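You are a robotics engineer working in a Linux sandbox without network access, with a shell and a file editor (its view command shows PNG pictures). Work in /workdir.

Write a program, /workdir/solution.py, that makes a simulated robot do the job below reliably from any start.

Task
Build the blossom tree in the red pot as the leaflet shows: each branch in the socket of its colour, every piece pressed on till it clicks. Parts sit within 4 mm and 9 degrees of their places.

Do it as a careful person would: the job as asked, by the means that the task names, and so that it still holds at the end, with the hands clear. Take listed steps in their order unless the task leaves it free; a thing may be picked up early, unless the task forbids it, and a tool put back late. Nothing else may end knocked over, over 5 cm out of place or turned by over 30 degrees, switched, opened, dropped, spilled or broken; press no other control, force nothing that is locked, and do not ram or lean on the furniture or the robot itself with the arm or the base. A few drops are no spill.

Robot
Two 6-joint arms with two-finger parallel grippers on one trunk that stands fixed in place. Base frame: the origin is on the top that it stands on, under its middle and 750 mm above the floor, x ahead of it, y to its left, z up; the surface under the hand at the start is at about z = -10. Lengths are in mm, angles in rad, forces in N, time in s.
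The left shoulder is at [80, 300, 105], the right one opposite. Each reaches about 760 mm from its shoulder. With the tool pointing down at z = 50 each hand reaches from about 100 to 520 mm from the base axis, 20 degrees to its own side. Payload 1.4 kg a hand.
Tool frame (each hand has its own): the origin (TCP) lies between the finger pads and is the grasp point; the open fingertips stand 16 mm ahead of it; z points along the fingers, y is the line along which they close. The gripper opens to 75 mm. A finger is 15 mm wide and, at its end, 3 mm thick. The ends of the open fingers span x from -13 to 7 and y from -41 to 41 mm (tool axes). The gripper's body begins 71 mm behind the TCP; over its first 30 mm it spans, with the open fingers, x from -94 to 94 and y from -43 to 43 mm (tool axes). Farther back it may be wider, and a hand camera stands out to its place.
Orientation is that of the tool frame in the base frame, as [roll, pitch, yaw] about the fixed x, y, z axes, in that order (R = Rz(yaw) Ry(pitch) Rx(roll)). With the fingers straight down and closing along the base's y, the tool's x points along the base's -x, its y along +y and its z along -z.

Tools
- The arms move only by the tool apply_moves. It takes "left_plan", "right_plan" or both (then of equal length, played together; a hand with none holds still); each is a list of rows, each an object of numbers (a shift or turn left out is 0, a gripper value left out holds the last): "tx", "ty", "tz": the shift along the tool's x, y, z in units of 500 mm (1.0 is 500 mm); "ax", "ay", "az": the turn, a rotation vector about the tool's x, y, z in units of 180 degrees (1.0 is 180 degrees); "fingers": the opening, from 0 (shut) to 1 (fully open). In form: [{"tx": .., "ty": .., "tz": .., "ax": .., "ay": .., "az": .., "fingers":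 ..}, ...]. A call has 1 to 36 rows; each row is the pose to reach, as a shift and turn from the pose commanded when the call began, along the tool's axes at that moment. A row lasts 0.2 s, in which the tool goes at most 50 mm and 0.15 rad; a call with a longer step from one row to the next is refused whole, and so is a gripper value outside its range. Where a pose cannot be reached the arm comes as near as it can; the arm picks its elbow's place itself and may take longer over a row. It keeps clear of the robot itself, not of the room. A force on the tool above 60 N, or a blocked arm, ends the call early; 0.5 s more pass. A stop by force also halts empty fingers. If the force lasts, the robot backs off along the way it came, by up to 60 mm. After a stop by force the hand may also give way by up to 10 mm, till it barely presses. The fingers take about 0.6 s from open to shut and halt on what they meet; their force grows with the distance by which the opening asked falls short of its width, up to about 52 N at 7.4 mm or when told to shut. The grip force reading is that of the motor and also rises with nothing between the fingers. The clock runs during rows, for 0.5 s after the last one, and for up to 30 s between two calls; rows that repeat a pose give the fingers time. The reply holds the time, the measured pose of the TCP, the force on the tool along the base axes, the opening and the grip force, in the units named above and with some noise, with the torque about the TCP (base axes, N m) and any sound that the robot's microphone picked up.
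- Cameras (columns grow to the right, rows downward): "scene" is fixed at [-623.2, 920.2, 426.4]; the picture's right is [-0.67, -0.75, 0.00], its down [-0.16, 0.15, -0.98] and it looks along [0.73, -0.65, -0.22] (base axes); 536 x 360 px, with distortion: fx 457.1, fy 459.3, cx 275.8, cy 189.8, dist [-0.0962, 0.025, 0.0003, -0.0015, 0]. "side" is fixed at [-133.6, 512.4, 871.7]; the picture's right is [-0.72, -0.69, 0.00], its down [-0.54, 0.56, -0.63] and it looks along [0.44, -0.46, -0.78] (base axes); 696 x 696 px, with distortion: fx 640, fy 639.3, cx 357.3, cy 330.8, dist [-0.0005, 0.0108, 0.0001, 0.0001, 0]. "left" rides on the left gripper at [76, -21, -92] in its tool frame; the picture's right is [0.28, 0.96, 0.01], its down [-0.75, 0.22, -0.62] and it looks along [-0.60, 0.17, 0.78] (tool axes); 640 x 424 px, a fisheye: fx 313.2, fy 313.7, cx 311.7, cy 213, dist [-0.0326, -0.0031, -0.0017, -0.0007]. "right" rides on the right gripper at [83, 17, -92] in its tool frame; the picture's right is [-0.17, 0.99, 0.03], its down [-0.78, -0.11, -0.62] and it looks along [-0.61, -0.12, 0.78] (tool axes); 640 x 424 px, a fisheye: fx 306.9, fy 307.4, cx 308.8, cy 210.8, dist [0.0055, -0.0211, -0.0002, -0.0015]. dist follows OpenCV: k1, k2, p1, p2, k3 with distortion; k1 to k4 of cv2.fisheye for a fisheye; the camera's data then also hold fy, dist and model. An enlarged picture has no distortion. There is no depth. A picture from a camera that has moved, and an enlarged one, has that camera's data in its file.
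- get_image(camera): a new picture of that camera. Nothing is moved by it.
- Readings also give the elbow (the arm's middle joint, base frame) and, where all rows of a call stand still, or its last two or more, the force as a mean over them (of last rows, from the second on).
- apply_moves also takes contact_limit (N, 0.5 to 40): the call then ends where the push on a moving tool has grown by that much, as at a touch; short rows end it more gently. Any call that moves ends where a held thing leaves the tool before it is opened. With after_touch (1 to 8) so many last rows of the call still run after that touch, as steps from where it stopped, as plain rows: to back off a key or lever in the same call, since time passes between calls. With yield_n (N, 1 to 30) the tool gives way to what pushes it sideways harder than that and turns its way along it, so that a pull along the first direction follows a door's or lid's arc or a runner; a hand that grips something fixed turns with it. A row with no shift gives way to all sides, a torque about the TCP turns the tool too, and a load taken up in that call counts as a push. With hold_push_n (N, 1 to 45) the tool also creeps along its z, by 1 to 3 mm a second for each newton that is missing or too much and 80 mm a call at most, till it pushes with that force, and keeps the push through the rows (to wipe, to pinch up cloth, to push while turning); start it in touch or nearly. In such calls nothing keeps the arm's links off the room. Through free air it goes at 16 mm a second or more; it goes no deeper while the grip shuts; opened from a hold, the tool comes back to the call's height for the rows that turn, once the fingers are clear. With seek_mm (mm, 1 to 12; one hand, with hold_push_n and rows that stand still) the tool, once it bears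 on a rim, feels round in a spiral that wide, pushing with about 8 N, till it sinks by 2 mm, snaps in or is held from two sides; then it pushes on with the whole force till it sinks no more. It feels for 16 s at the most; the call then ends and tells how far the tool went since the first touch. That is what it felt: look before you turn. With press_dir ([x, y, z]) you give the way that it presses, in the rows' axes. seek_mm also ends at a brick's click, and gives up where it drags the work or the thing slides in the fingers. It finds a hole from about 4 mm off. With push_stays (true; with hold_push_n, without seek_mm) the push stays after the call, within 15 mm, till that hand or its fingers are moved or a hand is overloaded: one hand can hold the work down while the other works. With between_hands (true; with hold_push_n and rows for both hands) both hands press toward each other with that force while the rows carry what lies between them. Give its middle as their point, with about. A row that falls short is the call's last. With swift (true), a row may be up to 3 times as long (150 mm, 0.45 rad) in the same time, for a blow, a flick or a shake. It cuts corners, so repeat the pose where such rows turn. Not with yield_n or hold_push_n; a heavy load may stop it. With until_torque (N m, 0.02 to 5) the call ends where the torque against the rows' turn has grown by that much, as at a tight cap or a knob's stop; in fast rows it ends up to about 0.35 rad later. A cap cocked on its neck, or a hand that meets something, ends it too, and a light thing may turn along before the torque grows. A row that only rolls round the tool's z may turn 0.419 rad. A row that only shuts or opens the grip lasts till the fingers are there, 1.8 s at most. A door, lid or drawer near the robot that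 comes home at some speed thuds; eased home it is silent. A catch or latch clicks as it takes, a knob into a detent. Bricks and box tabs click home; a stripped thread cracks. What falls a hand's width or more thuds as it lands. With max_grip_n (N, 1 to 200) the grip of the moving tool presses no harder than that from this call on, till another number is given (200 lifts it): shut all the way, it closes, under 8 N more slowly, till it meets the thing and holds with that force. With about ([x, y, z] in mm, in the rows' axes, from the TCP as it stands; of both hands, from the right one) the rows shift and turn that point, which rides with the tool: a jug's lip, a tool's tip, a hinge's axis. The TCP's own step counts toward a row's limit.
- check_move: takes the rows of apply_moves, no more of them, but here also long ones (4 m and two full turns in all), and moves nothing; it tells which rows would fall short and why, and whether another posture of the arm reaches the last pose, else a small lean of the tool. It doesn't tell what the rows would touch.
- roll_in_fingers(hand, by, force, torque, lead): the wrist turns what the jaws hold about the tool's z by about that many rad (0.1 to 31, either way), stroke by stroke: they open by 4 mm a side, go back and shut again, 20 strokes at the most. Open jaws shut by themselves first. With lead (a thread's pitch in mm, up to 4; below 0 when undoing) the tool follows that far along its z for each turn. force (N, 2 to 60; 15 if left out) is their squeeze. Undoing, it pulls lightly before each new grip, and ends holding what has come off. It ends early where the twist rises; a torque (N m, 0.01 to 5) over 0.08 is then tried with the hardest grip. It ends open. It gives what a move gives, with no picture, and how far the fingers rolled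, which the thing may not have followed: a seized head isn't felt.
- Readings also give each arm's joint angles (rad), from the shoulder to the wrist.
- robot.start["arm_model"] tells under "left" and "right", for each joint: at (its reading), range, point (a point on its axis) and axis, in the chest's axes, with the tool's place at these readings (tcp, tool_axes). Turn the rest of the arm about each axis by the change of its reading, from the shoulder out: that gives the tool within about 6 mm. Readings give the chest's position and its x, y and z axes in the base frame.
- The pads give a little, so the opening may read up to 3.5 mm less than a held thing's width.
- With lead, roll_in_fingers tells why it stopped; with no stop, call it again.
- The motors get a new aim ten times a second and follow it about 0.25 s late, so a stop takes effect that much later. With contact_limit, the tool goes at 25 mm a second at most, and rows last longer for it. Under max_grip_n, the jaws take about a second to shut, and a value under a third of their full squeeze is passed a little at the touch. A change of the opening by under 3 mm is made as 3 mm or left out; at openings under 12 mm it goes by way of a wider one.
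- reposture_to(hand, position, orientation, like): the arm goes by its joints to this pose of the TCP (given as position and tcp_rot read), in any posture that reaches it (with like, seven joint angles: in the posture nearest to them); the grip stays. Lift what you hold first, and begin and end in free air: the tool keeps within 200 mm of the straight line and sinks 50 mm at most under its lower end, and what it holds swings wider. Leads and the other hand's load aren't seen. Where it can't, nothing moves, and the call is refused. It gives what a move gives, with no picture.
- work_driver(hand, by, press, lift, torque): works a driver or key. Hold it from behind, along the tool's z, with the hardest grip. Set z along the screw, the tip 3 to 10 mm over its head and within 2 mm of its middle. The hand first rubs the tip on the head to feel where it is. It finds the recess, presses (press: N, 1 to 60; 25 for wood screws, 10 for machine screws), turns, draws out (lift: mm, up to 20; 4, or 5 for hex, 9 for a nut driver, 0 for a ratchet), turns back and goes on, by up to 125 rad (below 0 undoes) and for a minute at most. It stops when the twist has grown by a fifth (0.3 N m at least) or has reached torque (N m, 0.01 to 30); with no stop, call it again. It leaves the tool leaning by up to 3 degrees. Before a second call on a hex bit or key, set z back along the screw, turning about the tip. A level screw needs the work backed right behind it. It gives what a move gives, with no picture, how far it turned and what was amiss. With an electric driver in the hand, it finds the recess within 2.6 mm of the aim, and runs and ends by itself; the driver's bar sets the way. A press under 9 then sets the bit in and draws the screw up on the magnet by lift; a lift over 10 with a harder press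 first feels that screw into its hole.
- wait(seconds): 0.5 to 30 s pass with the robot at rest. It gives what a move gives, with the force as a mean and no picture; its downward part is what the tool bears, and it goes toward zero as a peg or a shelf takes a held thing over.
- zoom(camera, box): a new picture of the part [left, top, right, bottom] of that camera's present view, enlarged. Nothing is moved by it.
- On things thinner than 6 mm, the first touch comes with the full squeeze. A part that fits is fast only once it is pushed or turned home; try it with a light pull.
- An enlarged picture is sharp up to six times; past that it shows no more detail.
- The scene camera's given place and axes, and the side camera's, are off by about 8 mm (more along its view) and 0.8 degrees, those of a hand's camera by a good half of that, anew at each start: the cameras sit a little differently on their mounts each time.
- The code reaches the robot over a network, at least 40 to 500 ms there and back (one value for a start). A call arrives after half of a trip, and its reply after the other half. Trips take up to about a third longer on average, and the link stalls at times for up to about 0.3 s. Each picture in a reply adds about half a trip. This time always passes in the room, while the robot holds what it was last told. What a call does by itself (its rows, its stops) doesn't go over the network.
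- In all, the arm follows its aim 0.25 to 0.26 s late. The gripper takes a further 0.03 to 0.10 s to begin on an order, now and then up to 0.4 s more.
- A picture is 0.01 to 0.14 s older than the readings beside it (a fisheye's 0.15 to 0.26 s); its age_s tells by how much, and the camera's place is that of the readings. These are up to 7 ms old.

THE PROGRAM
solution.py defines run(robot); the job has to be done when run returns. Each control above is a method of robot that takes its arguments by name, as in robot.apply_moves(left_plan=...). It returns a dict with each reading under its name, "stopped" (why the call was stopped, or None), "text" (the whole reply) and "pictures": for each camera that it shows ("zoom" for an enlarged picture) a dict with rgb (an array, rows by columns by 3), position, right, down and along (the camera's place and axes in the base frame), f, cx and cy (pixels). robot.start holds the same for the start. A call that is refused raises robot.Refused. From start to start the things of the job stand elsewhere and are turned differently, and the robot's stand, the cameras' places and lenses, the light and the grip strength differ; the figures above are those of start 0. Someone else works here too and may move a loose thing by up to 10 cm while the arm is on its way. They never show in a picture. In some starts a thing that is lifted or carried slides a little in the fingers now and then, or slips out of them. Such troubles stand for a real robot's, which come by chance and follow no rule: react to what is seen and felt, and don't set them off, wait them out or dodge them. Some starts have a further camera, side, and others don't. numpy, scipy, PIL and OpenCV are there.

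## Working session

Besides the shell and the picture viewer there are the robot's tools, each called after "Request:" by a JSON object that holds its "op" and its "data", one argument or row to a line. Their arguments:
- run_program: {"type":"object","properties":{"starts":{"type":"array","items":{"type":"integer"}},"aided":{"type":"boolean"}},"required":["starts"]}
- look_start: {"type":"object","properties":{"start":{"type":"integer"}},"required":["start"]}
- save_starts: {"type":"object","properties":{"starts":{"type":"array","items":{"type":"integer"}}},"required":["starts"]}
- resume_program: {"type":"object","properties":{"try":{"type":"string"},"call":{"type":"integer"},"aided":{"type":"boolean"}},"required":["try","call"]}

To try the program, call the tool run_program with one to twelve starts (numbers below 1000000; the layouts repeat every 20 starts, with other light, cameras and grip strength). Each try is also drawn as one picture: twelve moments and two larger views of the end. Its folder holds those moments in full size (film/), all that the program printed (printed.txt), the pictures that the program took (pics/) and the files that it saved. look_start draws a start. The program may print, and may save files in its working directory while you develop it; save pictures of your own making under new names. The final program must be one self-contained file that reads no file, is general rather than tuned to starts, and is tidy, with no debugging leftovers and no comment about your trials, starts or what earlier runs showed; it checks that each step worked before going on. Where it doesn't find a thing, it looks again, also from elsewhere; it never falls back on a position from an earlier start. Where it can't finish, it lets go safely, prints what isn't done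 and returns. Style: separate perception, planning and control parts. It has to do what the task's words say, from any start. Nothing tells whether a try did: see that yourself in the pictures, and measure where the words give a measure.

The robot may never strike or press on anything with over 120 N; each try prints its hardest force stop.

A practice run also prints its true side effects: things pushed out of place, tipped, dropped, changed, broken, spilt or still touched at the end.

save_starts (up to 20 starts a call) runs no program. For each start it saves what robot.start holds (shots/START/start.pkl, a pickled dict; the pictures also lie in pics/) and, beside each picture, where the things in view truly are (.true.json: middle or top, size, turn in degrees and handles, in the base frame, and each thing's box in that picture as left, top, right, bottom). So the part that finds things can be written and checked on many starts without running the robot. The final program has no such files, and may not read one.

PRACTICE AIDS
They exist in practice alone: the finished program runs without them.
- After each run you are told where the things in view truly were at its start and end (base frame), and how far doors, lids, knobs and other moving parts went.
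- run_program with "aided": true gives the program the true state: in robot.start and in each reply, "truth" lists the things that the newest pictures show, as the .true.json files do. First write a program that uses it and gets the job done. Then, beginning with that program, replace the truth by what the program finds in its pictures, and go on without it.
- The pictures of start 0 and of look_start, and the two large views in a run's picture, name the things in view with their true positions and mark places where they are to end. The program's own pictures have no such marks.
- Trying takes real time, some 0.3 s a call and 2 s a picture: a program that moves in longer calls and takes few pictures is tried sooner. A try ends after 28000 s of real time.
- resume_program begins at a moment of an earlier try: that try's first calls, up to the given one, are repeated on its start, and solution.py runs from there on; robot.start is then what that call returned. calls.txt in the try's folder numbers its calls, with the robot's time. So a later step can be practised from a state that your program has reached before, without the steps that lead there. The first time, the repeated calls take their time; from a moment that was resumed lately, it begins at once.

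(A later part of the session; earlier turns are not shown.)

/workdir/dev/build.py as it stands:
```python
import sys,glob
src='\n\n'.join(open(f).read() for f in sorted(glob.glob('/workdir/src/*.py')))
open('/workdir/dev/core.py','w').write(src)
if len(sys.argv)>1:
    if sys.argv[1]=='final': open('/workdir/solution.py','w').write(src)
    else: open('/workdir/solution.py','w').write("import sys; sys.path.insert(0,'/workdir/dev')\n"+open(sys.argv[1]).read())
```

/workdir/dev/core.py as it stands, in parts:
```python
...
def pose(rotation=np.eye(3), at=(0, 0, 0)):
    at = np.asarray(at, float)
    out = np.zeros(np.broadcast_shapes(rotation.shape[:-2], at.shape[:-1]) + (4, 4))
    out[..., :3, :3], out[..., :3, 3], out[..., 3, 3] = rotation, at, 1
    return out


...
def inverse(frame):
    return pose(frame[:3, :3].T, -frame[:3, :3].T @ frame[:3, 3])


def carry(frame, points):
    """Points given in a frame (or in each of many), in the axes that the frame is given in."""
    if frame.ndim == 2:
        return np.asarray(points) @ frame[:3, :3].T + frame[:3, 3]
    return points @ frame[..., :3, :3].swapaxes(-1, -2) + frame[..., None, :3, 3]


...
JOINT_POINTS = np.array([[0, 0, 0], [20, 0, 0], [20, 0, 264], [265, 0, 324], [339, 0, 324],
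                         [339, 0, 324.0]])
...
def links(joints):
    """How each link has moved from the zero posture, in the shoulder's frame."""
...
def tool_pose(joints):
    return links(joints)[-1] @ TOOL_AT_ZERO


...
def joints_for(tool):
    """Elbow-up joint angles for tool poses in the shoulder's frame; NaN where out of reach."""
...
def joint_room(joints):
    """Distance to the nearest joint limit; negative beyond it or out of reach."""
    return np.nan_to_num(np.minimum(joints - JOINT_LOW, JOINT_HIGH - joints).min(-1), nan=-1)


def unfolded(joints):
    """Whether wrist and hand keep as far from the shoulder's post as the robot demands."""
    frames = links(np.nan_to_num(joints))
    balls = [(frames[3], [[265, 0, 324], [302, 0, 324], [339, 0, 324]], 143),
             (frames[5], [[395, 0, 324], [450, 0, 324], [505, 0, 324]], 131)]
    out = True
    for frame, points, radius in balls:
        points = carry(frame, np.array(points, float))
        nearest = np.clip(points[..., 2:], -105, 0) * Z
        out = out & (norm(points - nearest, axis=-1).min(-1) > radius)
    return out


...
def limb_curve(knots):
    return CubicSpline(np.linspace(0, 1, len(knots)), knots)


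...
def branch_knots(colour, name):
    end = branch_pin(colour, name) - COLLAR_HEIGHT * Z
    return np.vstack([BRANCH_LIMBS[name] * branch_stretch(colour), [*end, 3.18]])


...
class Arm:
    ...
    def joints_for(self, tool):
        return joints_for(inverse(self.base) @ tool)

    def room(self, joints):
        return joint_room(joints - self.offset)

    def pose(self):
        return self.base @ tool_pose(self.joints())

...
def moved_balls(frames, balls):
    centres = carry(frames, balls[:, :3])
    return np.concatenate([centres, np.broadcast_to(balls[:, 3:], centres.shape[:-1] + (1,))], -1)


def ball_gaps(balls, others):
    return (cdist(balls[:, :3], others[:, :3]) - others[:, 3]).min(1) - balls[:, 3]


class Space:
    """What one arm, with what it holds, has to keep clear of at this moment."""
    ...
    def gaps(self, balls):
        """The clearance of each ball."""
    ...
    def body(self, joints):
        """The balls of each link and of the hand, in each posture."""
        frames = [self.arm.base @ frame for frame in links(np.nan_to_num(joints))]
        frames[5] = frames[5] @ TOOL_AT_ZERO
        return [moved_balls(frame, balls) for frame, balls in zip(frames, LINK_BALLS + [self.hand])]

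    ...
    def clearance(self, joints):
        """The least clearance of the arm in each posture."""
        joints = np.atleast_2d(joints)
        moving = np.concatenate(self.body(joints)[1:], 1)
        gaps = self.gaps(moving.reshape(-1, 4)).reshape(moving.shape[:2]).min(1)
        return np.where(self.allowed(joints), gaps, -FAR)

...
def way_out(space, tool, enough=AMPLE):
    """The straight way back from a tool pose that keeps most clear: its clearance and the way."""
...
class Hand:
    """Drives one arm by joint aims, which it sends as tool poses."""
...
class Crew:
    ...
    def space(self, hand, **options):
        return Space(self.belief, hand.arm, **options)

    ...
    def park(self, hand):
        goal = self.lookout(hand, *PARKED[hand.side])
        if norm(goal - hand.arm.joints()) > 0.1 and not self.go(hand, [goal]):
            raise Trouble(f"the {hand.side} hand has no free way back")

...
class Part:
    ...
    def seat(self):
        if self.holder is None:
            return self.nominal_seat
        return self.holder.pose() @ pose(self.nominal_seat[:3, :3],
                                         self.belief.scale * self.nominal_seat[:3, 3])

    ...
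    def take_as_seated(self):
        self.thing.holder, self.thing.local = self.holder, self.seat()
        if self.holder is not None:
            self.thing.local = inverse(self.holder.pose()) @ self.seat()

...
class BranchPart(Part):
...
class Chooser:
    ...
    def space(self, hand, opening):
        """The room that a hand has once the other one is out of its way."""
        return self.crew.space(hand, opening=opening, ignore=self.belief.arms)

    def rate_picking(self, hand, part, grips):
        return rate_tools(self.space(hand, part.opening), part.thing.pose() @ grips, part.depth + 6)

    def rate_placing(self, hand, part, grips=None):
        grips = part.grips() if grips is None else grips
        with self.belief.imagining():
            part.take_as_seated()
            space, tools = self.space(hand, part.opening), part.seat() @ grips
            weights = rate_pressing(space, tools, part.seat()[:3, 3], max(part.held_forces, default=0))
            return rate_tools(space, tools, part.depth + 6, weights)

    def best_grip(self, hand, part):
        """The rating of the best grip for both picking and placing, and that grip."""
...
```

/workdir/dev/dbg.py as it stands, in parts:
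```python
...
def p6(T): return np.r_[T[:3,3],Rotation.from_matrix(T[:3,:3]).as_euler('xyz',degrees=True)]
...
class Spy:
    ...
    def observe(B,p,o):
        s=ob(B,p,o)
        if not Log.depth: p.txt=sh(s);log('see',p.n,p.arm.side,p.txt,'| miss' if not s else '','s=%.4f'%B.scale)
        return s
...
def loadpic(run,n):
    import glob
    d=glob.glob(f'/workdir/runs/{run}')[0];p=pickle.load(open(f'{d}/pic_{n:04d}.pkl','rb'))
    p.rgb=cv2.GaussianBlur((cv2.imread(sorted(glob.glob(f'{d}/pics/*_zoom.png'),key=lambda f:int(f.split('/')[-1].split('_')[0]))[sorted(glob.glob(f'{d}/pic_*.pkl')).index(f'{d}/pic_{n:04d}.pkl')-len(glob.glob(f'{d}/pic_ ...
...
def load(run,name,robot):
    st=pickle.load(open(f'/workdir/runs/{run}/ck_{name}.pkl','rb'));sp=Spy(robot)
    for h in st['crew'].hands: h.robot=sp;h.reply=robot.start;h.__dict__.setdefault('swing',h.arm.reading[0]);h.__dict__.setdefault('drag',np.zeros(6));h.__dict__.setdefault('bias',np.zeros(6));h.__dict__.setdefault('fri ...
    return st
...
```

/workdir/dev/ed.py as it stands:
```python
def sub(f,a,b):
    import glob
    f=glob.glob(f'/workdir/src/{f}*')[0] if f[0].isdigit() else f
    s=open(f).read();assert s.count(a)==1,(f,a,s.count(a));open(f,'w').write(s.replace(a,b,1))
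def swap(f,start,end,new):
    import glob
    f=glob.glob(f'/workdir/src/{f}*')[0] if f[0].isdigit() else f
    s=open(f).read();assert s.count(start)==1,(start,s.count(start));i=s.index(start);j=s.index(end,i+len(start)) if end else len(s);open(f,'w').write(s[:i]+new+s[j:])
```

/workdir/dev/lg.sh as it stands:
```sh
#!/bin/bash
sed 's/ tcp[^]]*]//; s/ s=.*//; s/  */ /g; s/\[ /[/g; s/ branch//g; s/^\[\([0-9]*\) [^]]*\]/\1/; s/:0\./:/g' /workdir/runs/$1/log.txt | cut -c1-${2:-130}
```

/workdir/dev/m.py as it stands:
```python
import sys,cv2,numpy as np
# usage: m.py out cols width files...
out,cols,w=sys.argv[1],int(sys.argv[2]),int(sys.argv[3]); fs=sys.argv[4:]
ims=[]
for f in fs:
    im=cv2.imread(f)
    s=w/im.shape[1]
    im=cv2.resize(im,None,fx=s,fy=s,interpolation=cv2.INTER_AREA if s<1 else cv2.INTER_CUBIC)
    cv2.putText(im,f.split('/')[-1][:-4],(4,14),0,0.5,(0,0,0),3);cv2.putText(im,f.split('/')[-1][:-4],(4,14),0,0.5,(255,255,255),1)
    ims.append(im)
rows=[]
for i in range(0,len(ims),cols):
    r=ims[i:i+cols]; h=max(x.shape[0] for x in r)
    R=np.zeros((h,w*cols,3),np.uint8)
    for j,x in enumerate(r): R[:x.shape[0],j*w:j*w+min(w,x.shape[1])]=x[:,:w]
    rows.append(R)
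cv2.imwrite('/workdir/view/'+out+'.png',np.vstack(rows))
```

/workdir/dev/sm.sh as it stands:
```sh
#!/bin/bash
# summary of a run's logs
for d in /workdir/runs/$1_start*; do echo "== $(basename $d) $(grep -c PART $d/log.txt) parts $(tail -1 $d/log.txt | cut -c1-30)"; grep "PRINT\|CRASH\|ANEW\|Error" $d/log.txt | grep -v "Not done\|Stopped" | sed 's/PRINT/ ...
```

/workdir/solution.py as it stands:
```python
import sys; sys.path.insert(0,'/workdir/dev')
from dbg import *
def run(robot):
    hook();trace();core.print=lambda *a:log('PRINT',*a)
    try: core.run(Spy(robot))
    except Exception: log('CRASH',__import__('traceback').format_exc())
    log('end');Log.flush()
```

Request:
{"op": "run_program", "data": {
  "starts": [2,3,4,5,6,7,8,9],
  "aided": true
}}

```text
start 2: the program ran to its end; ended at 920 s after 406 calls; force stops 0; side effects: bt tip12 is still touched; picture: runs/038_start2/film.png
truly, at the start (base frame, mm): tree trunk middle [390.0, 158.0, 73.0], turned -84.0 degrees; red banded branch middle [236.0, 427.0, 33.0], turned -56.0 degrees; blue banded branch middle [335.0, 304.0, 33.0], turned 71.0 degrees; white banded branch middle [322.0, 442.0, 33.0], turned -132.0 degrees; green banded branch middle [248.0, 302.0, 33.0], turned 144.0 degrees; yellow blossom middle [360.0, -236.0, 15.0], turned -92.0 degrees; yellow blossom middle [293.0, -287.0, 15.0], turned -82.0 degrees; yellow blossom middle [352.0, -168.0, 15.0], turned -71.0 degrees; yellow blossom middle [414.0, -216.0, 15.0], turned -100.0 degrees; green leaf sprig middle [378.0, -325.0, 15.0], turned -85.0 degrees; yellow blossom middle [302.0, -179.0, 15.0], turned -83.0 degrees; yellow blossom middle [304.0, -232.0, 15.0], turned -77.0 degrees; green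 leaf sprig middle [288.0, -129.0, 15.0], turned -77.0 degrees; yellow blossom middle [413.0, -169.0, 15.0], turned -91.0 degrees; yellow blossom middle [414.0, -296.0, 15.0], turned -73.0 degrees; green leaf sprig middle [300.0, -352.0, 15.0], turned -74.0 degrees
truly, at the end (base frame, mm): tree trunk middle [275.0, 152.0, 93.0], turned -91.0 degrees; red banded branch middle [235.0, 86.0, 91.0], turned -92.0 degrees; blue banded branch middle [241.0, 217.0, 100.0], turned -91.0 degrees; white banded branch middle [321.0, 105.0, 115.0], turned -92.0 degrees; green banded branch middle [320.0, 195.0, 124.0], turned -91.0 degrees; yellow blossom middle [360.0, -236.0, 15.0], turned -92.0 degrees; yellow blossom middle [256.0, 73.0, 125.0], turned -9.0 degrees; yellow blossom middle [352.0, -168.0, 15.0], turned -71.0 degrees; yellow blossom middle [414.0, -216.0, 15.0], turned -100.0 degrees; green leaf sprig middle [378.0, -325.0, 15.0], turned -85.0 degrees; yellow blossom middle [302.0, -179.0, 15.0], turned -83.0 degrees; yellow blossom middle [210.0, 43.0, 120.0], turned -11.0 degrees; green leaf sprig middle [264.0, 229.0, 123.0], turned -32.0 degrees; yellow blossom middle [413.0, -169.0, 15.0], turned -91.0 degrees; yellow blossom middle [414.0, -296.0, 15.0], turned -73.0 degrees; green leaf sprig middle [211.0, 98.0, 114.0], turned -12.0 degrees

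start 3: the program ran to its end; ended at 333 s after 147 calls; force stops 0; side effects: bt red is still touched; picture: runs/038_start3/film.png
truly, at the start (base frame, mm): tree trunk middle [403.0, 156.0, 78.0], turned -85.0 degrees; red banded branch middle [253.0, 427.0, 37.0], turned -57.0 degrees; blue banded branch middle [352.0, 302.0, 37.0], turned 70.0 degrees; white banded branch middle [341.0, 441.0, 37.0], turned -133.0 degrees; green banded branch middle [263.0, 302.0, 37.0], turned 143.0 degrees; yellow blossom middle [299.0, -133.0, 19.0], turned -85.0 degrees; yellow blossom middle [424.0, -170.0, 19.0], turned -76.0 degrees; yellow blossom middle [363.0, -187.0, 19.0], turned -93.0 degrees; yellow blossom middle [373.0, -352.0, 19.0], turned -76.0 degrees; green leaf sprig middle [344.0, -122.0, 19.0], turned -95.0 degrees; yellow blossom middle [313.0, -177.0, 19.0], turned -94.0 degrees; yellow blossom middle [362.0, -242.0, 19.0], turned -96.0 degrees; green leaf sprig middle [303.0, -338.0, 19.0], turned -92.0 degrees; yellow blossom middle [393.0, -134.0, 19.0], turned -74.0 degrees; yellow blossom middle [416.0, -303.0, 19.0], turned -101.0 degrees; green leaf sprig middle [313.0, -233.0, 19.0], turned -81.0 degrees
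truly, at the end (base frame, mm): tree trunk middle [288.0, 128.0, 98.0], turned -92.0 degrees; red banded branch middle [252.0, 397.0, 188.0], turned 50.0 degrees; blue banded branch middle [255.0, 195.0, 106.0], turned -92.0 degrees; white banded branch middle [341.0, 441.0, 37.0], turned -133.0 degrees; green banded branch middle [263.0, 302.0, 37.0], turned 143.0 degrees; yellow blossom middle [299.0, -133.0, 19.0], turned -85.0 degrees; yellow blossom middle [424.0, -170.0, 19.0], turned -76.0 degrees; yellow blossom middle [363.0, -187.0, 19.0], turned -93.0 degrees; yellow blossom middle [373.0, -352.0, 19.0], turned -76.0 degrees; green leaf sprig middle [344.0, -122.0, 19.0], turned -95.0 degrees; yellow blossom middle [313.0, -177.0, 19.0], turned -94.0 degrees; yellow blossom middle [362.0, -242.0, 19.0], turned -96.0 degrees; green leaf sprig middle [303.0, -338.0, 19.0], turned -92.0 degrees; yellow blossom middle [393.0, -134.0, 19.0], turned -74.0 degrees; yellow blossom middle [416.0, -303.0, 19.0], turned -101.0 degrees; green leaf sprig middle [313.0, -233.0, 19.0], turned -81.0 degrees

start 4: the program ran to its end; ended at 335 s after 150 calls; force stops 0; side effects: bt red is still touched; picture: runs/038_start4/film.png
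truly, at the start (base frame, mm): tree trunk middle [394.0, 94.0, 78.0], turned -93.0 degrees; red banded branch middle [283.0, 383.0, 37.0], turned -65.0 degrees; blue banded branch middle [363.0, 246.0, 37.0], turned 62.0 degrees; white banded branch middle [371.0, 385.0, 37.0], turned -141.0 degrees; green banded branch middle [275.0, 258.0, 37.0], turned 135.0 degrees; yellow blossom middle [261.0, -168.0, 19.0], turned -104.0 degrees; yellow blossom middle [245.0, -283.0, 19.0], turned -93.0 degrees; yellow blossom middle [295.0, -339.0, 19.0], turned -93.0 degrees; yellow blossom middle [300.0, -387.0, 19.0], turned -87.0 degrees; green leaf sprig middle [228.0, -396.0, 19.0], turned -103.0 degrees; yellow blossom middle [367.0, -226.0, 19.0], turned -76.0 degrees; yellow blossom middle [352.0, -282.0, 19.0], turned -93.0 degrees; green leaf sprig middle [257.0, -238.0, 19.0], turned -88.0 degrees; yellow blossom middle [302.0, -296.0, 19.0], turned -91.0 degrees; yellow blossom middle [335.0, -355.0, 19.0], turned -82.0 degrees; green leaf sprig middle [249.0, -328.0, 19.0], turned -82.0 degrees
truly, at the end (base frame, mm): tree trunk middle [268.0, 74.0, 98.0], turned -94.0 degrees; red banded branch middle [253.0, 388.0, 188.0], turned 48.0 degrees; blue banded branch middle [237.0, 142.0, 106.0], turned -94.0 degrees; white banded branch middle [371.0, 385.0, 37.0], turned -141.0 degrees; green banded branch middle [275.0, 258.0, 37.0], turned 135.0 degrees; yellow blossom middle [261.0, -168.0, 19.0], turned -104.0 degrees; yellow blossom middle [245.0, -283.0, 19.0], turned -93.0 degrees; yellow blossom middle [295.0, -339.0, 19.0], turned -93.0 degrees; yellow blossom middle [300.0, -387.0, 19.0], turned -87.0 degrees; green leaf sprig middle [228.0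, -396.0, 19.0], turned -103.0 degrees; yellow blossom middle [367.0, -226.0, 19.0], turned -76.0 degrees; yellow blossom middle [352.0, -282.0, 19.0], turned -93.0 degrees; green leaf sprig middle [257.0, -238.0, 19.0], turned -88.0 degrees; yellow blossom middle [302.0, -296.0, 19.0], turned -91.0 degrees; yellow blossom middle [335.0, -355.0, 19.0], turned -82.0 degrees; green leaf sprig middle [249.0, -328.0, 19.0], turned -82.0 degrees

start 5: the program ran to its end; ended at 719 s after 323 calls; force stops 0; side effects: bt tip10 is still touched; picture: runs/038_start5/film.png
truly, at the start (base frame, mm): tree trunk middle [344.0, 76.0, 78.0], turned -92.0 degrees; red banded branch middle [220.0, 358.0, 34.0], turned -64.0 degrees; blue banded branch middle [312.0, 224.0, 34.0], turned 63.0 degrees; white banded branch middle [316.0, 363.0, 34.0], turned -140.0 degrees; green banded branch middle [217.0, 234.0, 34.0], turned 136.0 degrees; yellow blossom middle [215.0, -177.0, 14.0], turned -107.0 degrees; yellow blossom middle [186.0, -374.0, 14.0], turned -85.0 degrees; yellow blossom middle [211.0, -311.0, 14.0], turned -88.0 degrees; yellow blossom middle [276.0, -419.0, 14.0], turned -76.0 degrees; green leaf sprig middle [295.0, -345.0, 14.0], turned -101.0 degrees; yellow blossom middle [270.0, -191.0, 14.0], turned -85.0 degrees; yellow blossom middle [243.0, -385.0, 14.0], turned -90.0 degrees; green leaf sprig middle [268.0, -300.0, 14.0], turned -98.0 degrees; yellow blossom middle [333.0, -194.0, 14.0], turned -90.0 degrees; yellow blossom middle [208.0, -417.0, 14.0], turned -81.0 degrees; green leaf sprig middle [208.0, -255.0, 14.0], turned -96.0 degrees
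truly, at the end (base frame, mm): tree trunk middle [206.0, 72.0, 100.0], turned -92.0 degrees; red banded branch middle [159.0, 1.0, 98.0], turned -94.0 degrees; blue banded branch middle [170.0, 145.0, 108.0], turned -92.0 degrees; white banded branch middle [255.0, 20.0, 124.0], turned -93.0 degrees; green banded branch middle [256.0, 119.0, 135.0], turned -92.0 degrees; yellow blossom middle [215.0, -177.0, 14.0], turned -107.0 degrees; yellow blossom middle [186.0, -374.0, 14.0], turned -85.0 degrees; yellow blossom middle [211.0, -311.0, 14.0], turned -88.0 degrees; yellow blossom middle [276.0, -419.0, 14.0], turned -76.0 degrees; green leaf sprig middle [295.0, -345.0, 14.0], turned -101.0 degrees; yellow blossom middle [270.0, -191.0, 14.0], turned -85.0 degrees; yellow blossom middle [243.0, -385.0, 14.0], turned -90.0 degrees; green leaf sprig middle [268.0, -300.0, 14.0], turned -98.0 degrees; yellow blossom middle [333.0, -194.0, 14.0], turned -90.0 degrees; yellow blossom middle [208.0, -417.0, 14.0], turned -81.0 degrees; green leaf sprig middle [294.0, -341.0, 178.0], turned -84.0 degrees

start 6: the program ran to its end; ended at 710 s after 309 calls; force stops 0; side effects: none; picture: runs/038_start6/film.png
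truly, at the start (base frame, mm): tree trunk middle [402.0, 22.0, 86.0], turned -103.0 degrees; red banded branch middle [339.0, 324.0, 42.0], turned -75.0 degrees; blue banded branch middle [402.0, 173.0, 42.0], turned 52.0 degrees; white banded branch middle [434.0, 309.0, 41.0], turned -151.0 degrees; green banded branch middle [310.0, 202.0, 41.0], turned 125.0 degrees; yellow blossom middle [181.0, -340.0, 22.0], turned -114.0 degrees; yellow blossom middle [181.0, -390.0, 22.0], turned -84.0 degrees; yellow blossom middle [270.0, -281.0, 22.0], turned -90.0 degrees; yellow blossom middle [224.0, -437.0, 22.0], turned -110.0 degrees; green leaf sprig middle [282.0, -360.0, 22.0], turned -122.0 degrees; yellow blossom middle [210.0, -261.0, 22.0], turned -96.0 degrees; yellow blossom middle [152.0, -445.0, 22.0], turned -102.0 degrees; green leaf sprig middle [242.0, -328.0, 22.0], turned -99.0 degrees; yellow blossom middle [333.0, -233.0, 22.0], turned -123.0 degrees; yellow blossom middle [281.0, -416.0, 22.0], turned -118.0 degrees; green leaf sprig middle [262.0, -233.0, 22.0], turned -106.0 degrees
truly, at the end (base frame, mm): tree trunk middle [282.0, 39.0, 108.0], turned -110.0 degrees; red banded branch middle [216.0, -14.0, 106.0], turned -111.0 degrees; blue banded branch middle [271.0, 120.0, 116.0], turned -110.0 degrees; white banded branch middle [313.0, -26.0, 132.0], turned -111.0 degrees; green banded branch middle [345.0, 68.0, 143.0], turned -110.0 degrees; yellow blossom middle [181.0, -340.0, 22.0], turned -114.0 degrees; yellow blossom middle [181.0, -390.0, 22.0], turned -84.0 degrees; yellow blossom middle [270.0, -281.0, 22.0], turned -90.0 degrees; yellow blossom middle [224.0, -437.0, 22.0], turned -110.0 degrees; green leaf sprig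 middle [282.0, -360.0, 22.0], turned -122.0 degrees; yellow blossom middle [210.0, -261.0, 22.0], turned -96.0 degrees; yellow blossom middle [152.0, -445.0, 22.0], turned -102.0 degrees; green leaf sprig middle [214.0, -310.0, 21.0], turned -105.0 degrees; yellow blossom middle [333.0, -233.0, 22.0], turned -123.0 degrees; yellow blossom middle [281.0, -416.0, 22.0], turned -118.0 degrees; green leaf sprig middle [262.0, -233.0, 22.0], turned -106.0 degrees

start 7: the program ran to its end; ended at 1164 s after 506 calls; force stops 0; side effects: none; picture: runs/038_start7/film.png
truly, at the start (base frame, mm): tree trunk middle [417.0, 42.0, 88.0], turned -101.0 degrees; red banded branch middle [338.0, 340.0, 42.0], turned -73.0 degrees; blue banded branch middle [409.0, 192.0, 42.0], turned 54.0 degrees; white banded branch middle [436.0, 329.0, 42.0], turned -149.0 degrees; green banded branch middle [315.0, 218.0, 42.0], turned 127.0 degrees; yellow blossom middle [235.0, -190.0, 22.0], turned -100.0 degrees; yellow blossom middle [213.0, -370.0, 22.0], turned -113.0 degrees; yellow blossom middle [271.0, -266.0, 22.0], turned -108.0 degrees; yellow blossom middle [347.0, -266.0, 22.0], turned -88.0 degrees; green leaf sprig middle [285.0, -215.0, 22.0], turned -93.0 degrees; yellow blossom middle [219.0, -265.0, 22.0], turned -96.0 degrees; yellow blossom middle [345.0, -326.0, 22.0], turned -93.0 degrees; green leaf sprig middle [258.0, -443.0, 22.0], turned -104.0 degrees; yellow blossom middle [341.0, -215.0, 22.0], turned -116.0 degrees; yellow blossom middle [198.0, -315.0, 22.0], turned -92.0 degrees; green leaf sprig middle [308.0, -375.0, 22.0], turned -98.0 degrees
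truly, at the end (base frame, mm): tree trunk middle [280.0, 37.0, 110.0], turned -101.0 degrees; red banded branch middle [223.0, -28.0, 108.0], turned -102.0 degrees; blue banded branch middle [254.0, 116.0, 118.0], turned -101.0 degrees; white banded branch middle [322.0, -23.0, 135.0], turned -102.0 degrees; green banded branch middle [337.0, 77.0, 145.0], turned -100.0 degrees; yellow blossom middle [235.0, -190.0, 22.0], turned -100.0 degrees; yellow blossom middle [244.0, -46.0, 146.0], turned 13.0 degrees; yellow blossom middle [271.0, -266.0, 22.0], turned -108.0 degrees; yellow blossom middle [347.0, -266.0, 22.0], turned -88.0 degrees; green leaf sprig middle [285.0, -215.0, 22.0], turned -93.0 degrees; yellow blossom middle [240.0, 167.0, 150.0], turned -97.0 degrees; yellow blossom middle [345.0, -326.0, 22.0], turned -93.0 degrees; green leaf sprig middle [282.0, 125.0, 144.0], turned -84.0 degrees; yellow blossom middle [341.0, -215.0, 22.0], turned -116.0 degrees; yellow blossom middle [198.0, -315.0, 22.0], turned -92.0 degrees; green leaf sprig middle [300.0, -306.0, 21.0], turned -84.0 degrees

start 8: the program ran to its end; ended at 698 s after 311 calls; force stops 0; side effects: none; picture: runs/038_start8/film.png
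truly, at the start (base frame, mm): tree trunk middle [378.0, 207.0, 76.0], turned -78.0 degrees; red banded branch middle [196.0, 457.0, 35.0], turned -50.0 degrees; blue banded branch middle [309.0, 346.0, 35.0], turned 77.0 degrees; white banded branch middle [280.0, 482.0, 35.0], turned -126.0 degrees; green banded branch middle [221.0, 334.0, 35.0], turned 150.0 degrees; yellow blossom middle [341.0, -196.0, 17.0], turned -81.0 degrees; yellow blossom middle [347.0, -256.0, 17.0], turned -75.0 degrees; yellow blossom middle [374.0, -135.0, 17.0], turned -78.0 degrees; yellow blossom middle [406.0, -301.0, 17.0], turned -64.0 degrees; green leaf sprig middle [447.0, -180.0, 17.0], turned -88.0 degrees; yellow blossom middle [396.0, -191.0, 17.0], turned -88.0 degrees; yellow blossom middle [361.0, -304.0, 17.0], turned -74.0 degrees; green leaf sprig middle [333.0, -148.0, 17.0], turned -84.0 degrees; yellow blossom middle [425.0, -64.0, 17.0], turned -78.0 degrees; yellow blossom middle [448.0, -242.0, 17.0], turned -85.0 degrees; green leaf sprig middle [310.0, -104.0, 17.0], turned -85.0 degrees
truly, at the end (base frame, mm): tree trunk middle [266.0, 156.0, 95.0], turned -90.0 degrees; red banded branch middle [225.0, 89.0, 94.0], turned -92.0 degrees; blue banded branch middle [231.0, 221.0, 103.0], turned -90.0 degrees; white banded branch middle [313.0, 109.0, 118.0], turned -92.0 degrees; green banded branch middle [311.0, 200.0, 127.0], turned -90.0 degrees; yellow blossom middle [341.0, -196.0, 17.0], turned -81.0 degrees; yellow blossom middle [347.0, -256.0, 17.0], turned -75.0 degrees; yellow blossom middle [374.0, -135.0, 17.0], turned -78.0 degrees; yellow blossom middle [406.0, -301.0, 17.0], turned -64.0 degrees; green leaf sprig middle [447.0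, -180.0, 17.0], turned -88.0 degrees; yellow blossom middle [396.0, -191.0, 17.0], turned -88.0 degrees; yellow blossom middle [247.0, 76.0, 128.0], turned -11.0 degrees; green leaf sprig middle [202.0, 101.0, 117.0], turned -83.0 degrees; yellow blossom middle [425.0, -64.0, 17.0], turned -78.0 degrees; yellow blossom middle [448.0, -242.0, 17.0], turned -85.0 degrees; green leaf sprig middle [310.0, -104.0, 17.0], turned -85.0 degrees

start 9: the program ran to its end; ended at 1437 s after 626 calls; force stops 0; side effects: none; picture: runs/038_start9/film.png
truly, at the start (base frame, mm): tree trunk middle [396.0, 165.0, 74.0], turned -86.0 degrees; red banded branch middle [246.0, 436.0, 32.0], turned -58.0 degrees; blue banded branch middle [346.0, 311.0, 32.0], turned 69.0 degrees; white banded branch middle [335.0, 450.0, 32.0], turned -134.0 degrees; green banded branch middle [255.0, 311.0, 32.0], turned 142.0 degrees; yellow blossom middle [299.0, -111.0, 14.0], turned -75.0 degrees; yellow blossom middle [408.0, -168.0, 14.0], turned -77.0 degrees; yellow blossom middle [353.0, -175.0, 14.0], turned -77.0 degrees; yellow blossom middle [380.0, -317.0, 14.0], turned -94.0 degrees; green leaf sprig middle [310.0, -224.0, 14.0], turned -76.0 degrees; yellow blossom middle [361.0, -226.0, 14.0], turned -102.0 degrees; yellow blossom middle [301.0, -345.0, 14.0], turned -84.0 degrees; green leaf sprig middle [313.0, -154.0, 14.0], turned -67.0 degrees; yellow blossom middle [337.0, -284.0, 14.0], turned -93.0 degrees; yellow blossom middle [403.0, -279.0, 14.0], turned -87.0 degrees; green leaf sprig middle [294.0, -289.0, 14.0], turned -95.0 degrees
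truly, at the end (base frame, mm): tree trunk middle [289.0, 162.0, 94.0], turned -90.0 degrees; red banded branch middle [249.0, 92.0, 92.0], turned -91.0 degrees; blue banded branch middle [252.0, 229.0, 102.0], turned -90.0 degrees; white banded branch middle [338.0, 114.0, 117.0], turned -91.0 degrees; green banded branch middle [335.0, 207.0, 127.0], turned -90.0 degrees; yellow blossom middle [231.0, 272.0, 132.0], turned -61.0 degrees; yellow blossom middle [277.0, 184.0, 174.0], turned -25.0 degrees; yellow blossom middle [365.0, 237.0, 157.0], turned -14.0 degrees; yellow blossom middle [229.0, 217.0, 137.0], turned -73.0 degrees; green leaf sprig middle [321.0, 93.0, 141.0], turned -114.0 degrees; yellow blossom middle [356.0, 133.0, 153.0], turned -6.0 degrees; yellow blossom middle [272.0, 80.0, 128.0], turned -7.0 degrees; green leaf sprig middle [276.0, 242.0, 126.0], turned -46.0 degrees; yellow blossom middle [225.0, 47.0, 122.0], turned -7.0 degrees; yellow blossom middle [372.0, 84.0, 147.0], turned -7.0 degrees; green leaf sprig middle [224.0, 103.0, 116.0], turned -7.0 degrees
```

```bash
cd /workdir/dev; ./sm.sh 038
```

```text
== 038_start2 10 parts [406 919s 909] end
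366 ANEW aim [ 0.44 -0.1   0.08  1.41 -0.    0.  ] at [ 0.04 -0.67 -0.36  1.18  0.17  0.14]
367  blossom on the blue (left): the arm fell short
393  blossom on the blue (left): a pose is out of reach
403  blossom on the blue (left): a pose is out of reach
== 038_start3 3 parts [147 332s 347] end
144  red: the red cannot be placed as it is held
145  red: the red cannot be placed as it is held
146  red: the red cannot be placed as it is held
== 038_start4 3 parts [150 335s 358] end
147  red: the red cannot be placed as it is held
148  red: the red cannot be placed as it is held
149  red: the red cannot be placed as it is held
== 038_start5 6 parts [323 718s 727] end
276  sprig on the red (right): the sprig on the red (right) does not go on
298  sprig on the red (right): the sprig on the red (right) does not go on
320  sprig on the red (right): the sprig on the red (right) does not go on
== 038_start6 6 parts [309 710s 643] end
284  sprig on the red (right): the sprig is not where it was
296  sprig on the red (right): the sprig is not where it was
308  sprig on the red (right): the sprig is not where it was
== 038_start7 12 parts [506 1164s 1128] end
107  blue: the blue is not in the hand
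481  sprig on the white (right): the sprig is not where it was
493  sprig on the white (right): the sprig is not where it was
505  sprig on the white (right): the sprig is not where it was
== 038_start8 8 parts [311 698s 655] end
306 ANEW aim [ 0.44 -0.09  0.08  1.42  0.    0.  ] at [ 2.57 -0.67  0.37  2.97  0.14  3.01]
307  blossom on the red (tip): the arm fell short
308  blossom on the red (tip): the left hand has no free way back
309  blossom on the red (tip): the left hand has no free way back
310 ANEW aim [ 2.42 -0.24 -0.32  3.24 -0.02  2.95] at [ 2.42 -0.35 -0.12  3.16 -0.01  2.94]
311 CRASH Traceback (most recent call last):
== 038_start9 19 parts [626 1437s 1389] end
```

View /workdir/runs/038_start9/film.png

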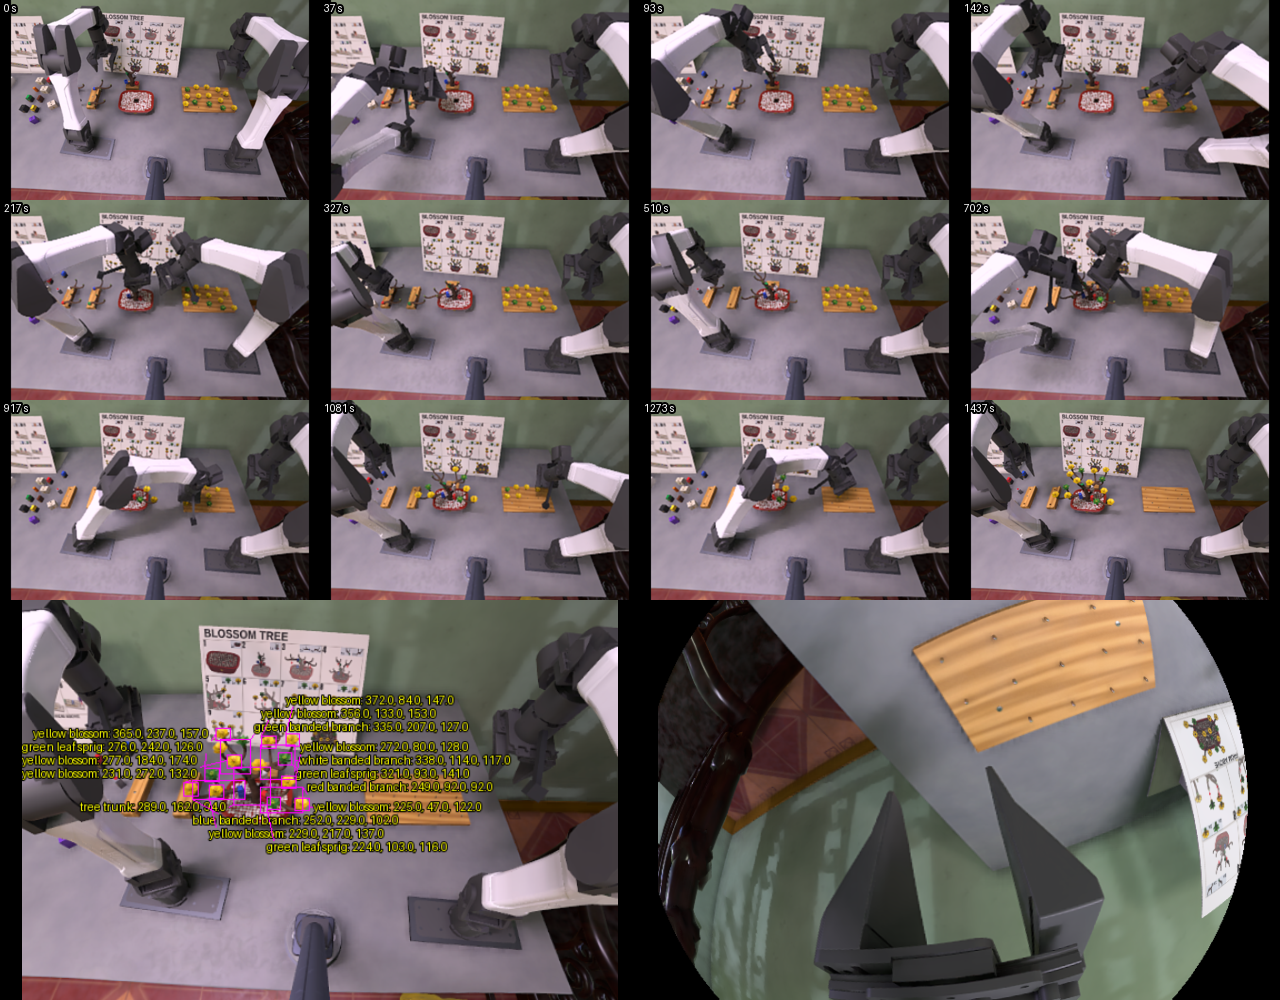

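```bash
cd /workdir/dev; ./lg.sh 038_start8 170 | sed -n '/^29[0-9] /,/^308/p' | grep -v push | cut -c1-150 | head -30; echo; ./lg.sh 038_start2 170 | sed -n '/^358 /,/^367/p'| head -20
```

```text
291 bring DONE off[0.9 -1.7 20.5 0. -0.2 -0.3] clicked=False local[7.6 -0.1 23.1 -179.9 -25.2 179.5]
293 see 292 right blossom:95 pot:89 trunk:68 red:68 blue:90 white:78 green:88 sprig:93 
293 see 293 left blossom:89 trunk:67 red:80 white:81 sprig:93 
293 watch off[1.4 -1.5 20.2 0.1 -0.2 -0.5]
294 line e[0.5 0.2 -1. ] r F[2 2 0] op22.9 g7 off[0.4 -0.4 11.4 -0.1 -0. 0. ]
296 see 295 right blossom:93 pot:91 trunk:62 red:69 blue:89 white:80 green:88 sprig:98 
296 see 296 left blossom:88 trunk:69 red:76 white:84 sprig:94 
296 watch off[0.2 -0.3 11.4 -0.1 0. -0.2]
297 feel_down r F[0 0 0] op26.6 g12 off[0.1 0.5 1.3 0.1 -0.3 0.1]
298 line e[-0.6 0.1 0.3] r F[0 -1 0] op26.6 g12 off[-0.1 0.6 0.9 0.1 -0.2 0.3]
300 REPLY {'heard': 'snap'}
301 insert DONE off[0.2 0.3 -0.4 -0. -0.1 -0. ] clicked=True local[7.3 -0.2 23.6 179.9 -25.2 179.9]
302 grip r F[0 1 0] op43.6 g0 off[0. 0. -0. -0. 0. -0.]
303 line e[-0.7 -0.4 0.5] r F[1 3 1] op43.6 g0 off[0. 0. -0. -0. 0. -0.]
305 see 304 right blossom:90 pot:87 trunk:74 red:57 white:80 green:81 sprig:94 
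305 see 305 left blossom:93 trunk:82 red:71 white:90 sprig:94 
305 watch off[0.3 -0. -0.1 -0.2 -0.6 0.5]
305 release DONE off[0.3 -0. -0.1 -0.2 -0.6 0.5] clicked=True local[46.5 25.2 42.4 -0.2 -0.6 -179.5]
305 CHECKPOINT 7 305
305 PART 7 blossom on the red (tip)
305 best_flower right 0.92 [345. -260. 16.]
306 REPLY {'left hand out of reach, approached as far as the arm can': "row 11 (row 11: the arm can't take that pose from this posture; short by 15.0 
306 ANEW aim [0.44 -0.09 0.08 1.42 0. 0. ] at [2.57 -0.67 0.37 2.97 0.14 3.01]
307 TROUBLE in pick the arm fell short
307 TROUBLE in advance the arm fell short
307 PRINT blossom on the red (tip): the arm fell short
308 line e[2.5 1.2 1.1] l F[-1 -1 -2] op0.0 g39 

358 feel_down l F[2 0 3] op26.2 g12 off[0.1 0.3 1.5 -0.1 0.4 0.2]
359 line e[-0. 0.8 0.8] l F[1 0 2] op26.2 g12 off[0.4 0.5 1.3 -0.2 0.2 0.4]
360 REPLY {'heard': 'snap'}
360 push [0. 0. 4.] 26.2 off[0.2 1.1 -0.1 -0.1 0.2 0.5]
361 push [0. -1. -0.] 26.2 off[-0. 0.7 0.3 -0.3 -0. 0.6]
361 insert DONE off[-0. 0.7 0.3 -0.3 -0. 0.6] clicked=True local[4. 0.7 24.9 -165.3 -2.5 105.2]
362 grip l F[0 -1 0] op44.4 g0 off[-0. -0. -0. -0. 0. -0.]
363 line e[1.2 1.1 -2.4] l F[-1 0 -2] op44.4 g0 off[-0. -0. -0. -0. 0. -0.]
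365 see 364 left sprig:90 pot:75 trunk:65 blue:82 green:85 
365 see 365 right sprig:70 trunk:80 blue:81 green:97 
365 watch off[-0. -0.2 0.1 -0.2 0.2 0.4]
365 release DONE off[-0. -0.2 0.1 -0.2 0.2 0.4] clicked=True local[44.7 -26. 30.9 -0.2 0.2 -74.6]
365 CHECKPOINT 9 365
365 PART 9 blossom on the blue (left)
365 best_flower right 0.69 [329. -278. 15.]
366 REPLY {'left hand out of reach, approached as far as the arm can': "row 13 (row 13: the arm can't take that pose from this posture; short by 10.0 mm and 0.035 rad)"}
366 ANEW aim [0.44 -0.1 0.08 1.41 -0. 0. ] at [0.04 -0.67 -0.36 1.18 0.17 0.14]
367 TROUBLE in pick the arm fell short
```

```bash
cd /workdir/dev; grep "REPLY.*reach" ../runs/038_start8/log.txt | cut -c1-600; cat > q.py <<'E'
from dbg import *
for r,c in (('038_start8','7'),('038_start2','9')):
    st=load(r,c,NoRobot);crew=st['crew'];h=crew.left;sp=crew.space(h)
    def send(s,aims,o,op):
        for i,a in enumerate(aims[:20]):
            f=links(a);w=carry(f[3],[339,0,324.]);q=a+h.arm.offset;foot,upper,*_,hand=sp.body(q[None]);
            if i>6: print(i+1,a,'wrist',w.round(),'tcp',tool_pose(a)[:3,3].round(),'room %.2f'%joint_room(a),'own %.0f %.0f'%(ball_gaps(foot[0],hand[0]).min(),ball_gaps(upper[0],hand[0]).min()))
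    Hand.send=send;crew.park(h)
E
python3 q.py
```

```text
[306 685s 643] REPLY {'left hand out of reach, approached as far as the arm can': "row 11 (row 11: the arm can't take that pose from this posture; short by 15.0 mm and 0.087 rad)"}
[310 697s 654] REPLY {'left hand out of reach, approached as far as the arm can': 'row 2 (row 2: joint 4 at its end (1 is at the shoulder); short by 7.0 mm and 0.0 rad)'}
8 [-0.55 -1.23  0.37  1.19 -0.33 -0.07] wrist [-38.  23. 289.] tcp [ 47. -95. 196.] room 0.31 own 81 43
9 [-0.5  -1.17  0.36  1.2  -0.31 -0.07] wrist [-27.  15. 294.] tcp [ 61. -94. 194.] room 0.33 own 83 43
10 [-0.43 -1.09  0.34  1.22 -0.29 -0.06] wrist [-10.   4. 301.] tcp [ 81. -91. 190.] room 0.32 own 86 43
11 [-0.36 -1.01  0.31  1.24 -0.26 -0.06] wrist [  9.  -4. 306.] tcp [101. -86. 186.] room 0.30 own 89 44
12 [-0.28 -0.92  0.29  1.25 -0.24 -0.05] wrist [ 30.  -9. 309.] tcp [120. -78. 180.] room 0.28 own 92 44
13 [-0.21 -0.84  0.27  1.27 -0.21 -0.05] wrist [ 52. -11. 311.] tcp [138. -68. 174.] room 0.27 own 95 44
14 [-0.14 -0.76  0.25  1.28 -0.19 -0.04] wrist [ 75. -11. 312.] tcp [155. -55. 166.] room 0.25 own 98 43
15 [-0.07 -0.68  0.23  1.3  -0.17 -0.04] wrist [ 98.  -7. 311.] tcp [171. -41. 158.] room 0.23 own 101 43
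16 [ 0.   -0.59  0.21  1.32 -0.14 -0.03] wrist [121.   1. 308.] tcp [184. -24. 150.] room 0.22 own 104 42
17 [ 0.08 -0.51  0.18  1.33 -0.12 -0.03] wrist [143.  11. 303.] tcp [195.  -6. 140.] room 0.20 own 107 41
18 [ 0.15 -0.43  0.16  1.35 -0.09 -0.02] wrist [164.  25. 297.] tcp [204.  14. 130.] room 0.18 own 111 41
19 [ 0.22 -0.34  0.14  1.37 -0.07 -0.02] wrist [184.  41. 289.] tcp [211.  35. 119.] room 0.17 own 114 41
20 [ 0.29 -0.26  0.12  1.38 -0.05 -0.01] wrist [201.  61. 279.] tcp [215.  56. 108.] room 0.15 own 117 40
8 [ 0.02 -0.54 -0.09  1.22 -0.07  0.22] wrist [109.   3. 377.] tcp [223.   4. 249.] room 0.32 own 154 96
9 [ 0.07 -0.57 -0.14  1.21 -0.05  0.21] wrist [ 88.   6. 392.] tcp [214.  15. 275.] room 0.33 own 165 103
10 [ 0.11 -0.6  -0.19  1.19 -0.04  0.2 ] wrist [ 66.   7. 406.] tcp [202.  24. 302.] room 0.34 own 176 109
11 [ 0.16 -0.64 -0.25  1.18 -0.03  0.19] wrist [ 43.   7. 418.] tcp [187.  33. 327.] room 0.35 own 186 115
12 [ 0.2  -0.67 -0.3   1.17 -0.02  0.18] wrist [ 18.   4. 428.] tcp [168.  39. 352.] room 0.36 own 197 121
13 [ 0.24 -0.7  -0.36  1.16 -0.01  0.17] wrist [ -7.  -2. 437.] tcp [147.  43. 376.] room 0.38 own 208 126
14 [ 0.29 -0.73 -0.41  1.15  0.    0.16] wrist [-33. -10. 444.] tcp [124.  45. 399.] room 0.39 own 219 131
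15 [ 0.33 -0.76 -0.46  1.14  0.02  0.15] wrist [-59. -20. 448.] tcp [ 98.  44. 420.] room 0.40 own 229 135
16 [ 0.36 -0.78 -0.5   1.13  0.02  0.14] wrist [-76. -29. 450.] tcp [ 80.  41. 433.] room 0.41 own 237 138
17 [ 0.38 -0.79 -0.52  1.12  0.03  0.14] wrist [-84. -33. 451.] tcp [ 71.  39. 439.] room 0.41 own 240 139
18 [ 0.38 -0.78 -0.5   1.13  0.03  0.13] wrist [-74. -29. 451.] tcp [ 81.  43. 433.] room 0.40 own 237 138
19 [ 0.38 -0.74 -0.48  1.15  0.03  0.13] wrist [-53. -21. 450.] tcp [100.  51. 419.] room 0.39 own 230 134
20 [ 0.38 -0.69 -0.43  1.17  0.02  0.12] wrist [-22.  -9. 447.] tcp [127.  61. 397.] room 0.37 own 221 129
```

```bash
cd /workdir/dev; cat > q.py <<'E'
from ed import *
sub('10','''    """Whether wrist and hand keep as far from the shoulder's post as the robot demands."""''','''    """Whether wrist and hand keep well away from the shoulder's post and from its axis."""''')
sub('10','''    out = True
''','''    out = (carry(frames[3], JOINT_POINTS[4:5])[..., 0, :] * frames[0][..., :3, 0]).sum(-1) > 65
''')
E
python3 q.py; python3 build.py; for s in 3 4; do ./lg.sh 038_start$s 170 | sed -n '/PART 2/,/turn_seat/p' | grep -v "line"; done; cat > q.py <<'E'
from dbg import *
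for r in ('038_start3','038_start4','038_start9','038_start2'):
    st=load(r,'2',NoRobot);b=st['b'];crew=st['crew'];p=b.todo[0]
    for h in crew.hands:
        rt,g=b.chooser.best_grip(h,p);print(r,h.side,'%.3f'%rt,p6(inverse(g)),b.chooser.rate_picking(h,p,g[None]),b.chooser.rate_placing(h,p,g[None]),h.arm.joints_for(p.thing.pose()@g)-h.arm.offset,h.arm.joints_for(p.seat()@g)-h.arm.offset)
E
python3 q.py
```

```text
135 PART 2 red
138 see 138 left red:84 
140 see 140 left red:85 
142 grip l F[1 1 0] op7.1 g52 
144 see 144 left red:84 
144 pick DONE clicked=False local[71.4 5.8 4. 172. -13.7 -174.8]
144 turn_seat left 0.00
138 PART 2 red
141 see 141 left red:86 
143 see 143 left red:83 
145 grip l F[1 1 -1] op7.3 g56 
147 see 147 left red:82 
147 pick DONE clicked=False local[71.2 5.4 4.6 172. -13.4 -175.1]
147 turn_seat left 0.00
038_start3 left 0.174 [  71.15    9.28    5.62  169.16  -13.8  -172.38] [0.35] [0.49] [ 0.5  -0.23  0.81  0.98 -0.27  1.91] [-1.    0.    0.36  0.98 -0.14  1.03]
038_start3 right 0.000 [  53.96    2.79   22.02 -144.31    5.01  172.74] [0.] [0.] [1.14  nan  nan  nan 0.61 2.71] [0.81 0.34 0.11 1.22 0.65 3.08]
038_start4 left 0.155 [  70.61    9.21    5.65  169.16  -13.8  -172.38] [0.45] [0.35] [ 0.31 -0.28  0.83  0.91 -0.28  1.81] [-1.19  0.11  0.26  0.9  -0.09  0.82]
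038_start4 right 0.000 [  53.55    2.77   21.92 -144.31    5.01  172.74] [0.] [0.] [1.1   nan  nan  nan 0.61 2.78] [0.77 0.14 0.35 1.18 0.63 3.02]
038_start9 left 0.142 [  46.42   20.04   14.82  164.43  -12.71 -128.29] [0.38] [0.38] [ 0.69 -0.15  0.71  0.86 -0.29  1.33] [-0.85  0.04  0.31  0.84 -0.08  0.3 ]
038_start9 right 0.000 [  54.7     2.83   22.21 -144.31    5.01  172.74] [0.] [0.] [1.15  nan  nan  nan 0.64 2.74] [ 0.76  0.47 -0.04  1.35  0.66  2.89]
038_start2 left 0.207 [  69.64   10.     10.15  178.87   -9.94 -173.5 ] [0.41] [0.5] [ 0.52 -0.25  0.82  1.01 -0.19  1.87] [-1.02  0.02  0.34  1.06 -0.19  0.93]
038_start2 right 0.000 [  52.87    2.73   21.75 -144.31    5.01  172.74] [0.] [0.] [1.18  nan  nan  nan 0.59 2.71] [0.9  0.39 0.07 1.16 0.63 3.12]
```

```bash
cd /workdir/dev; cat > q.py <<'E'
from dbg import *
for r,n in (('038_start3',144),('038_start4',147)):
    p=loadpic(r,n);B=p.arm.belief;t=[t for t in B.things if t.holder is p.arm][0];print('before',p6(t.local));observe(B,p,[t]);print(p6(t.local))
    tr=[x for x in B.things if x.name=='trunk'][0];part=BranchPart('red',t,tr);g=inverse(t.local)
    c=limb_curve(branch_knots('red','tip'));print(carry(t.local,B.scale*c(np.linspace(.5,.8,4))[:,:3]).round(1).tolist())
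    part.take_as_seated();sp=Space(B,p.arm,17,B.arms);tool=part.seat()@g;q=p.arm.joints_for(tool)
    b=sp.body(q[None])[-1][0];gp=sp.gaps(b);i=gp.argmin();print('room',p.arm.room(q),'clear',sp.clearance(q),sp.hand[i],way_out(sp,tool),[ (x.name,ball_gaps(b,moved_balls(x.pose(),B.scale*x.shape.balls)).min().round(1)) for x in B.things[1:6]])
E
python3 q.py;  rm -f ../view/a.png; python3 m.py a 3 500 ../runs/038_start3/ov_0140.jpg ../runs/038_start3/ov_0144.jpg ../runs/038_start7/ov_0107.jpg
```

```text
before [  71.27    6.46    3.79  168.94  -14.09 -172.81]
[  71.41    5.84    4.05  171.98  -13.67 -174.76]
[[25.0, 2.3, 2.6], [14.0, -0.6, 4.8], [1.4, -1.2, 7.1], [-11.4, -0.1, 7.6]]
room 0.5085185520558351 clear [0.5] [  85.94  -19.05 -100.89   20.  ] (np.float64(3.400745316297887), array([ 0.01, 10.89, 38.49])) [('trunk', np.float64(0.5)), ('red branch', np.float64(3.2)), ('blue branch', np.float64(29.8)), ('white branch', np.float64(260.8)), ('green branch', np.float64(132.4))]
before [  71.06    6.45    4.45  169.02  -13.9  -172.98]
[  71.19    5.44    4.58  172.02  -13.38 -175.07]
[[25.1, 2.2, 2.9], [14.2, -0.7, 5.1], [1.7, -1.2, 7.2], [-11.1, -0.1, 7.7]]
room 0.5850641283873617 clear [-4.5] [ 87.07 -14.13 -99.48  20.  ] (np.float64(-1.3423596467282835), array([ 0.25, 10.79, 38.52])) [('trunk', np.float64(-4.5)), ('red branch', np.float64(3.1)), ('blue branch', np.float64(32.8)), ('white branch', np.float64(273.3)), ('green branch', np.float64(141.8))]
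```

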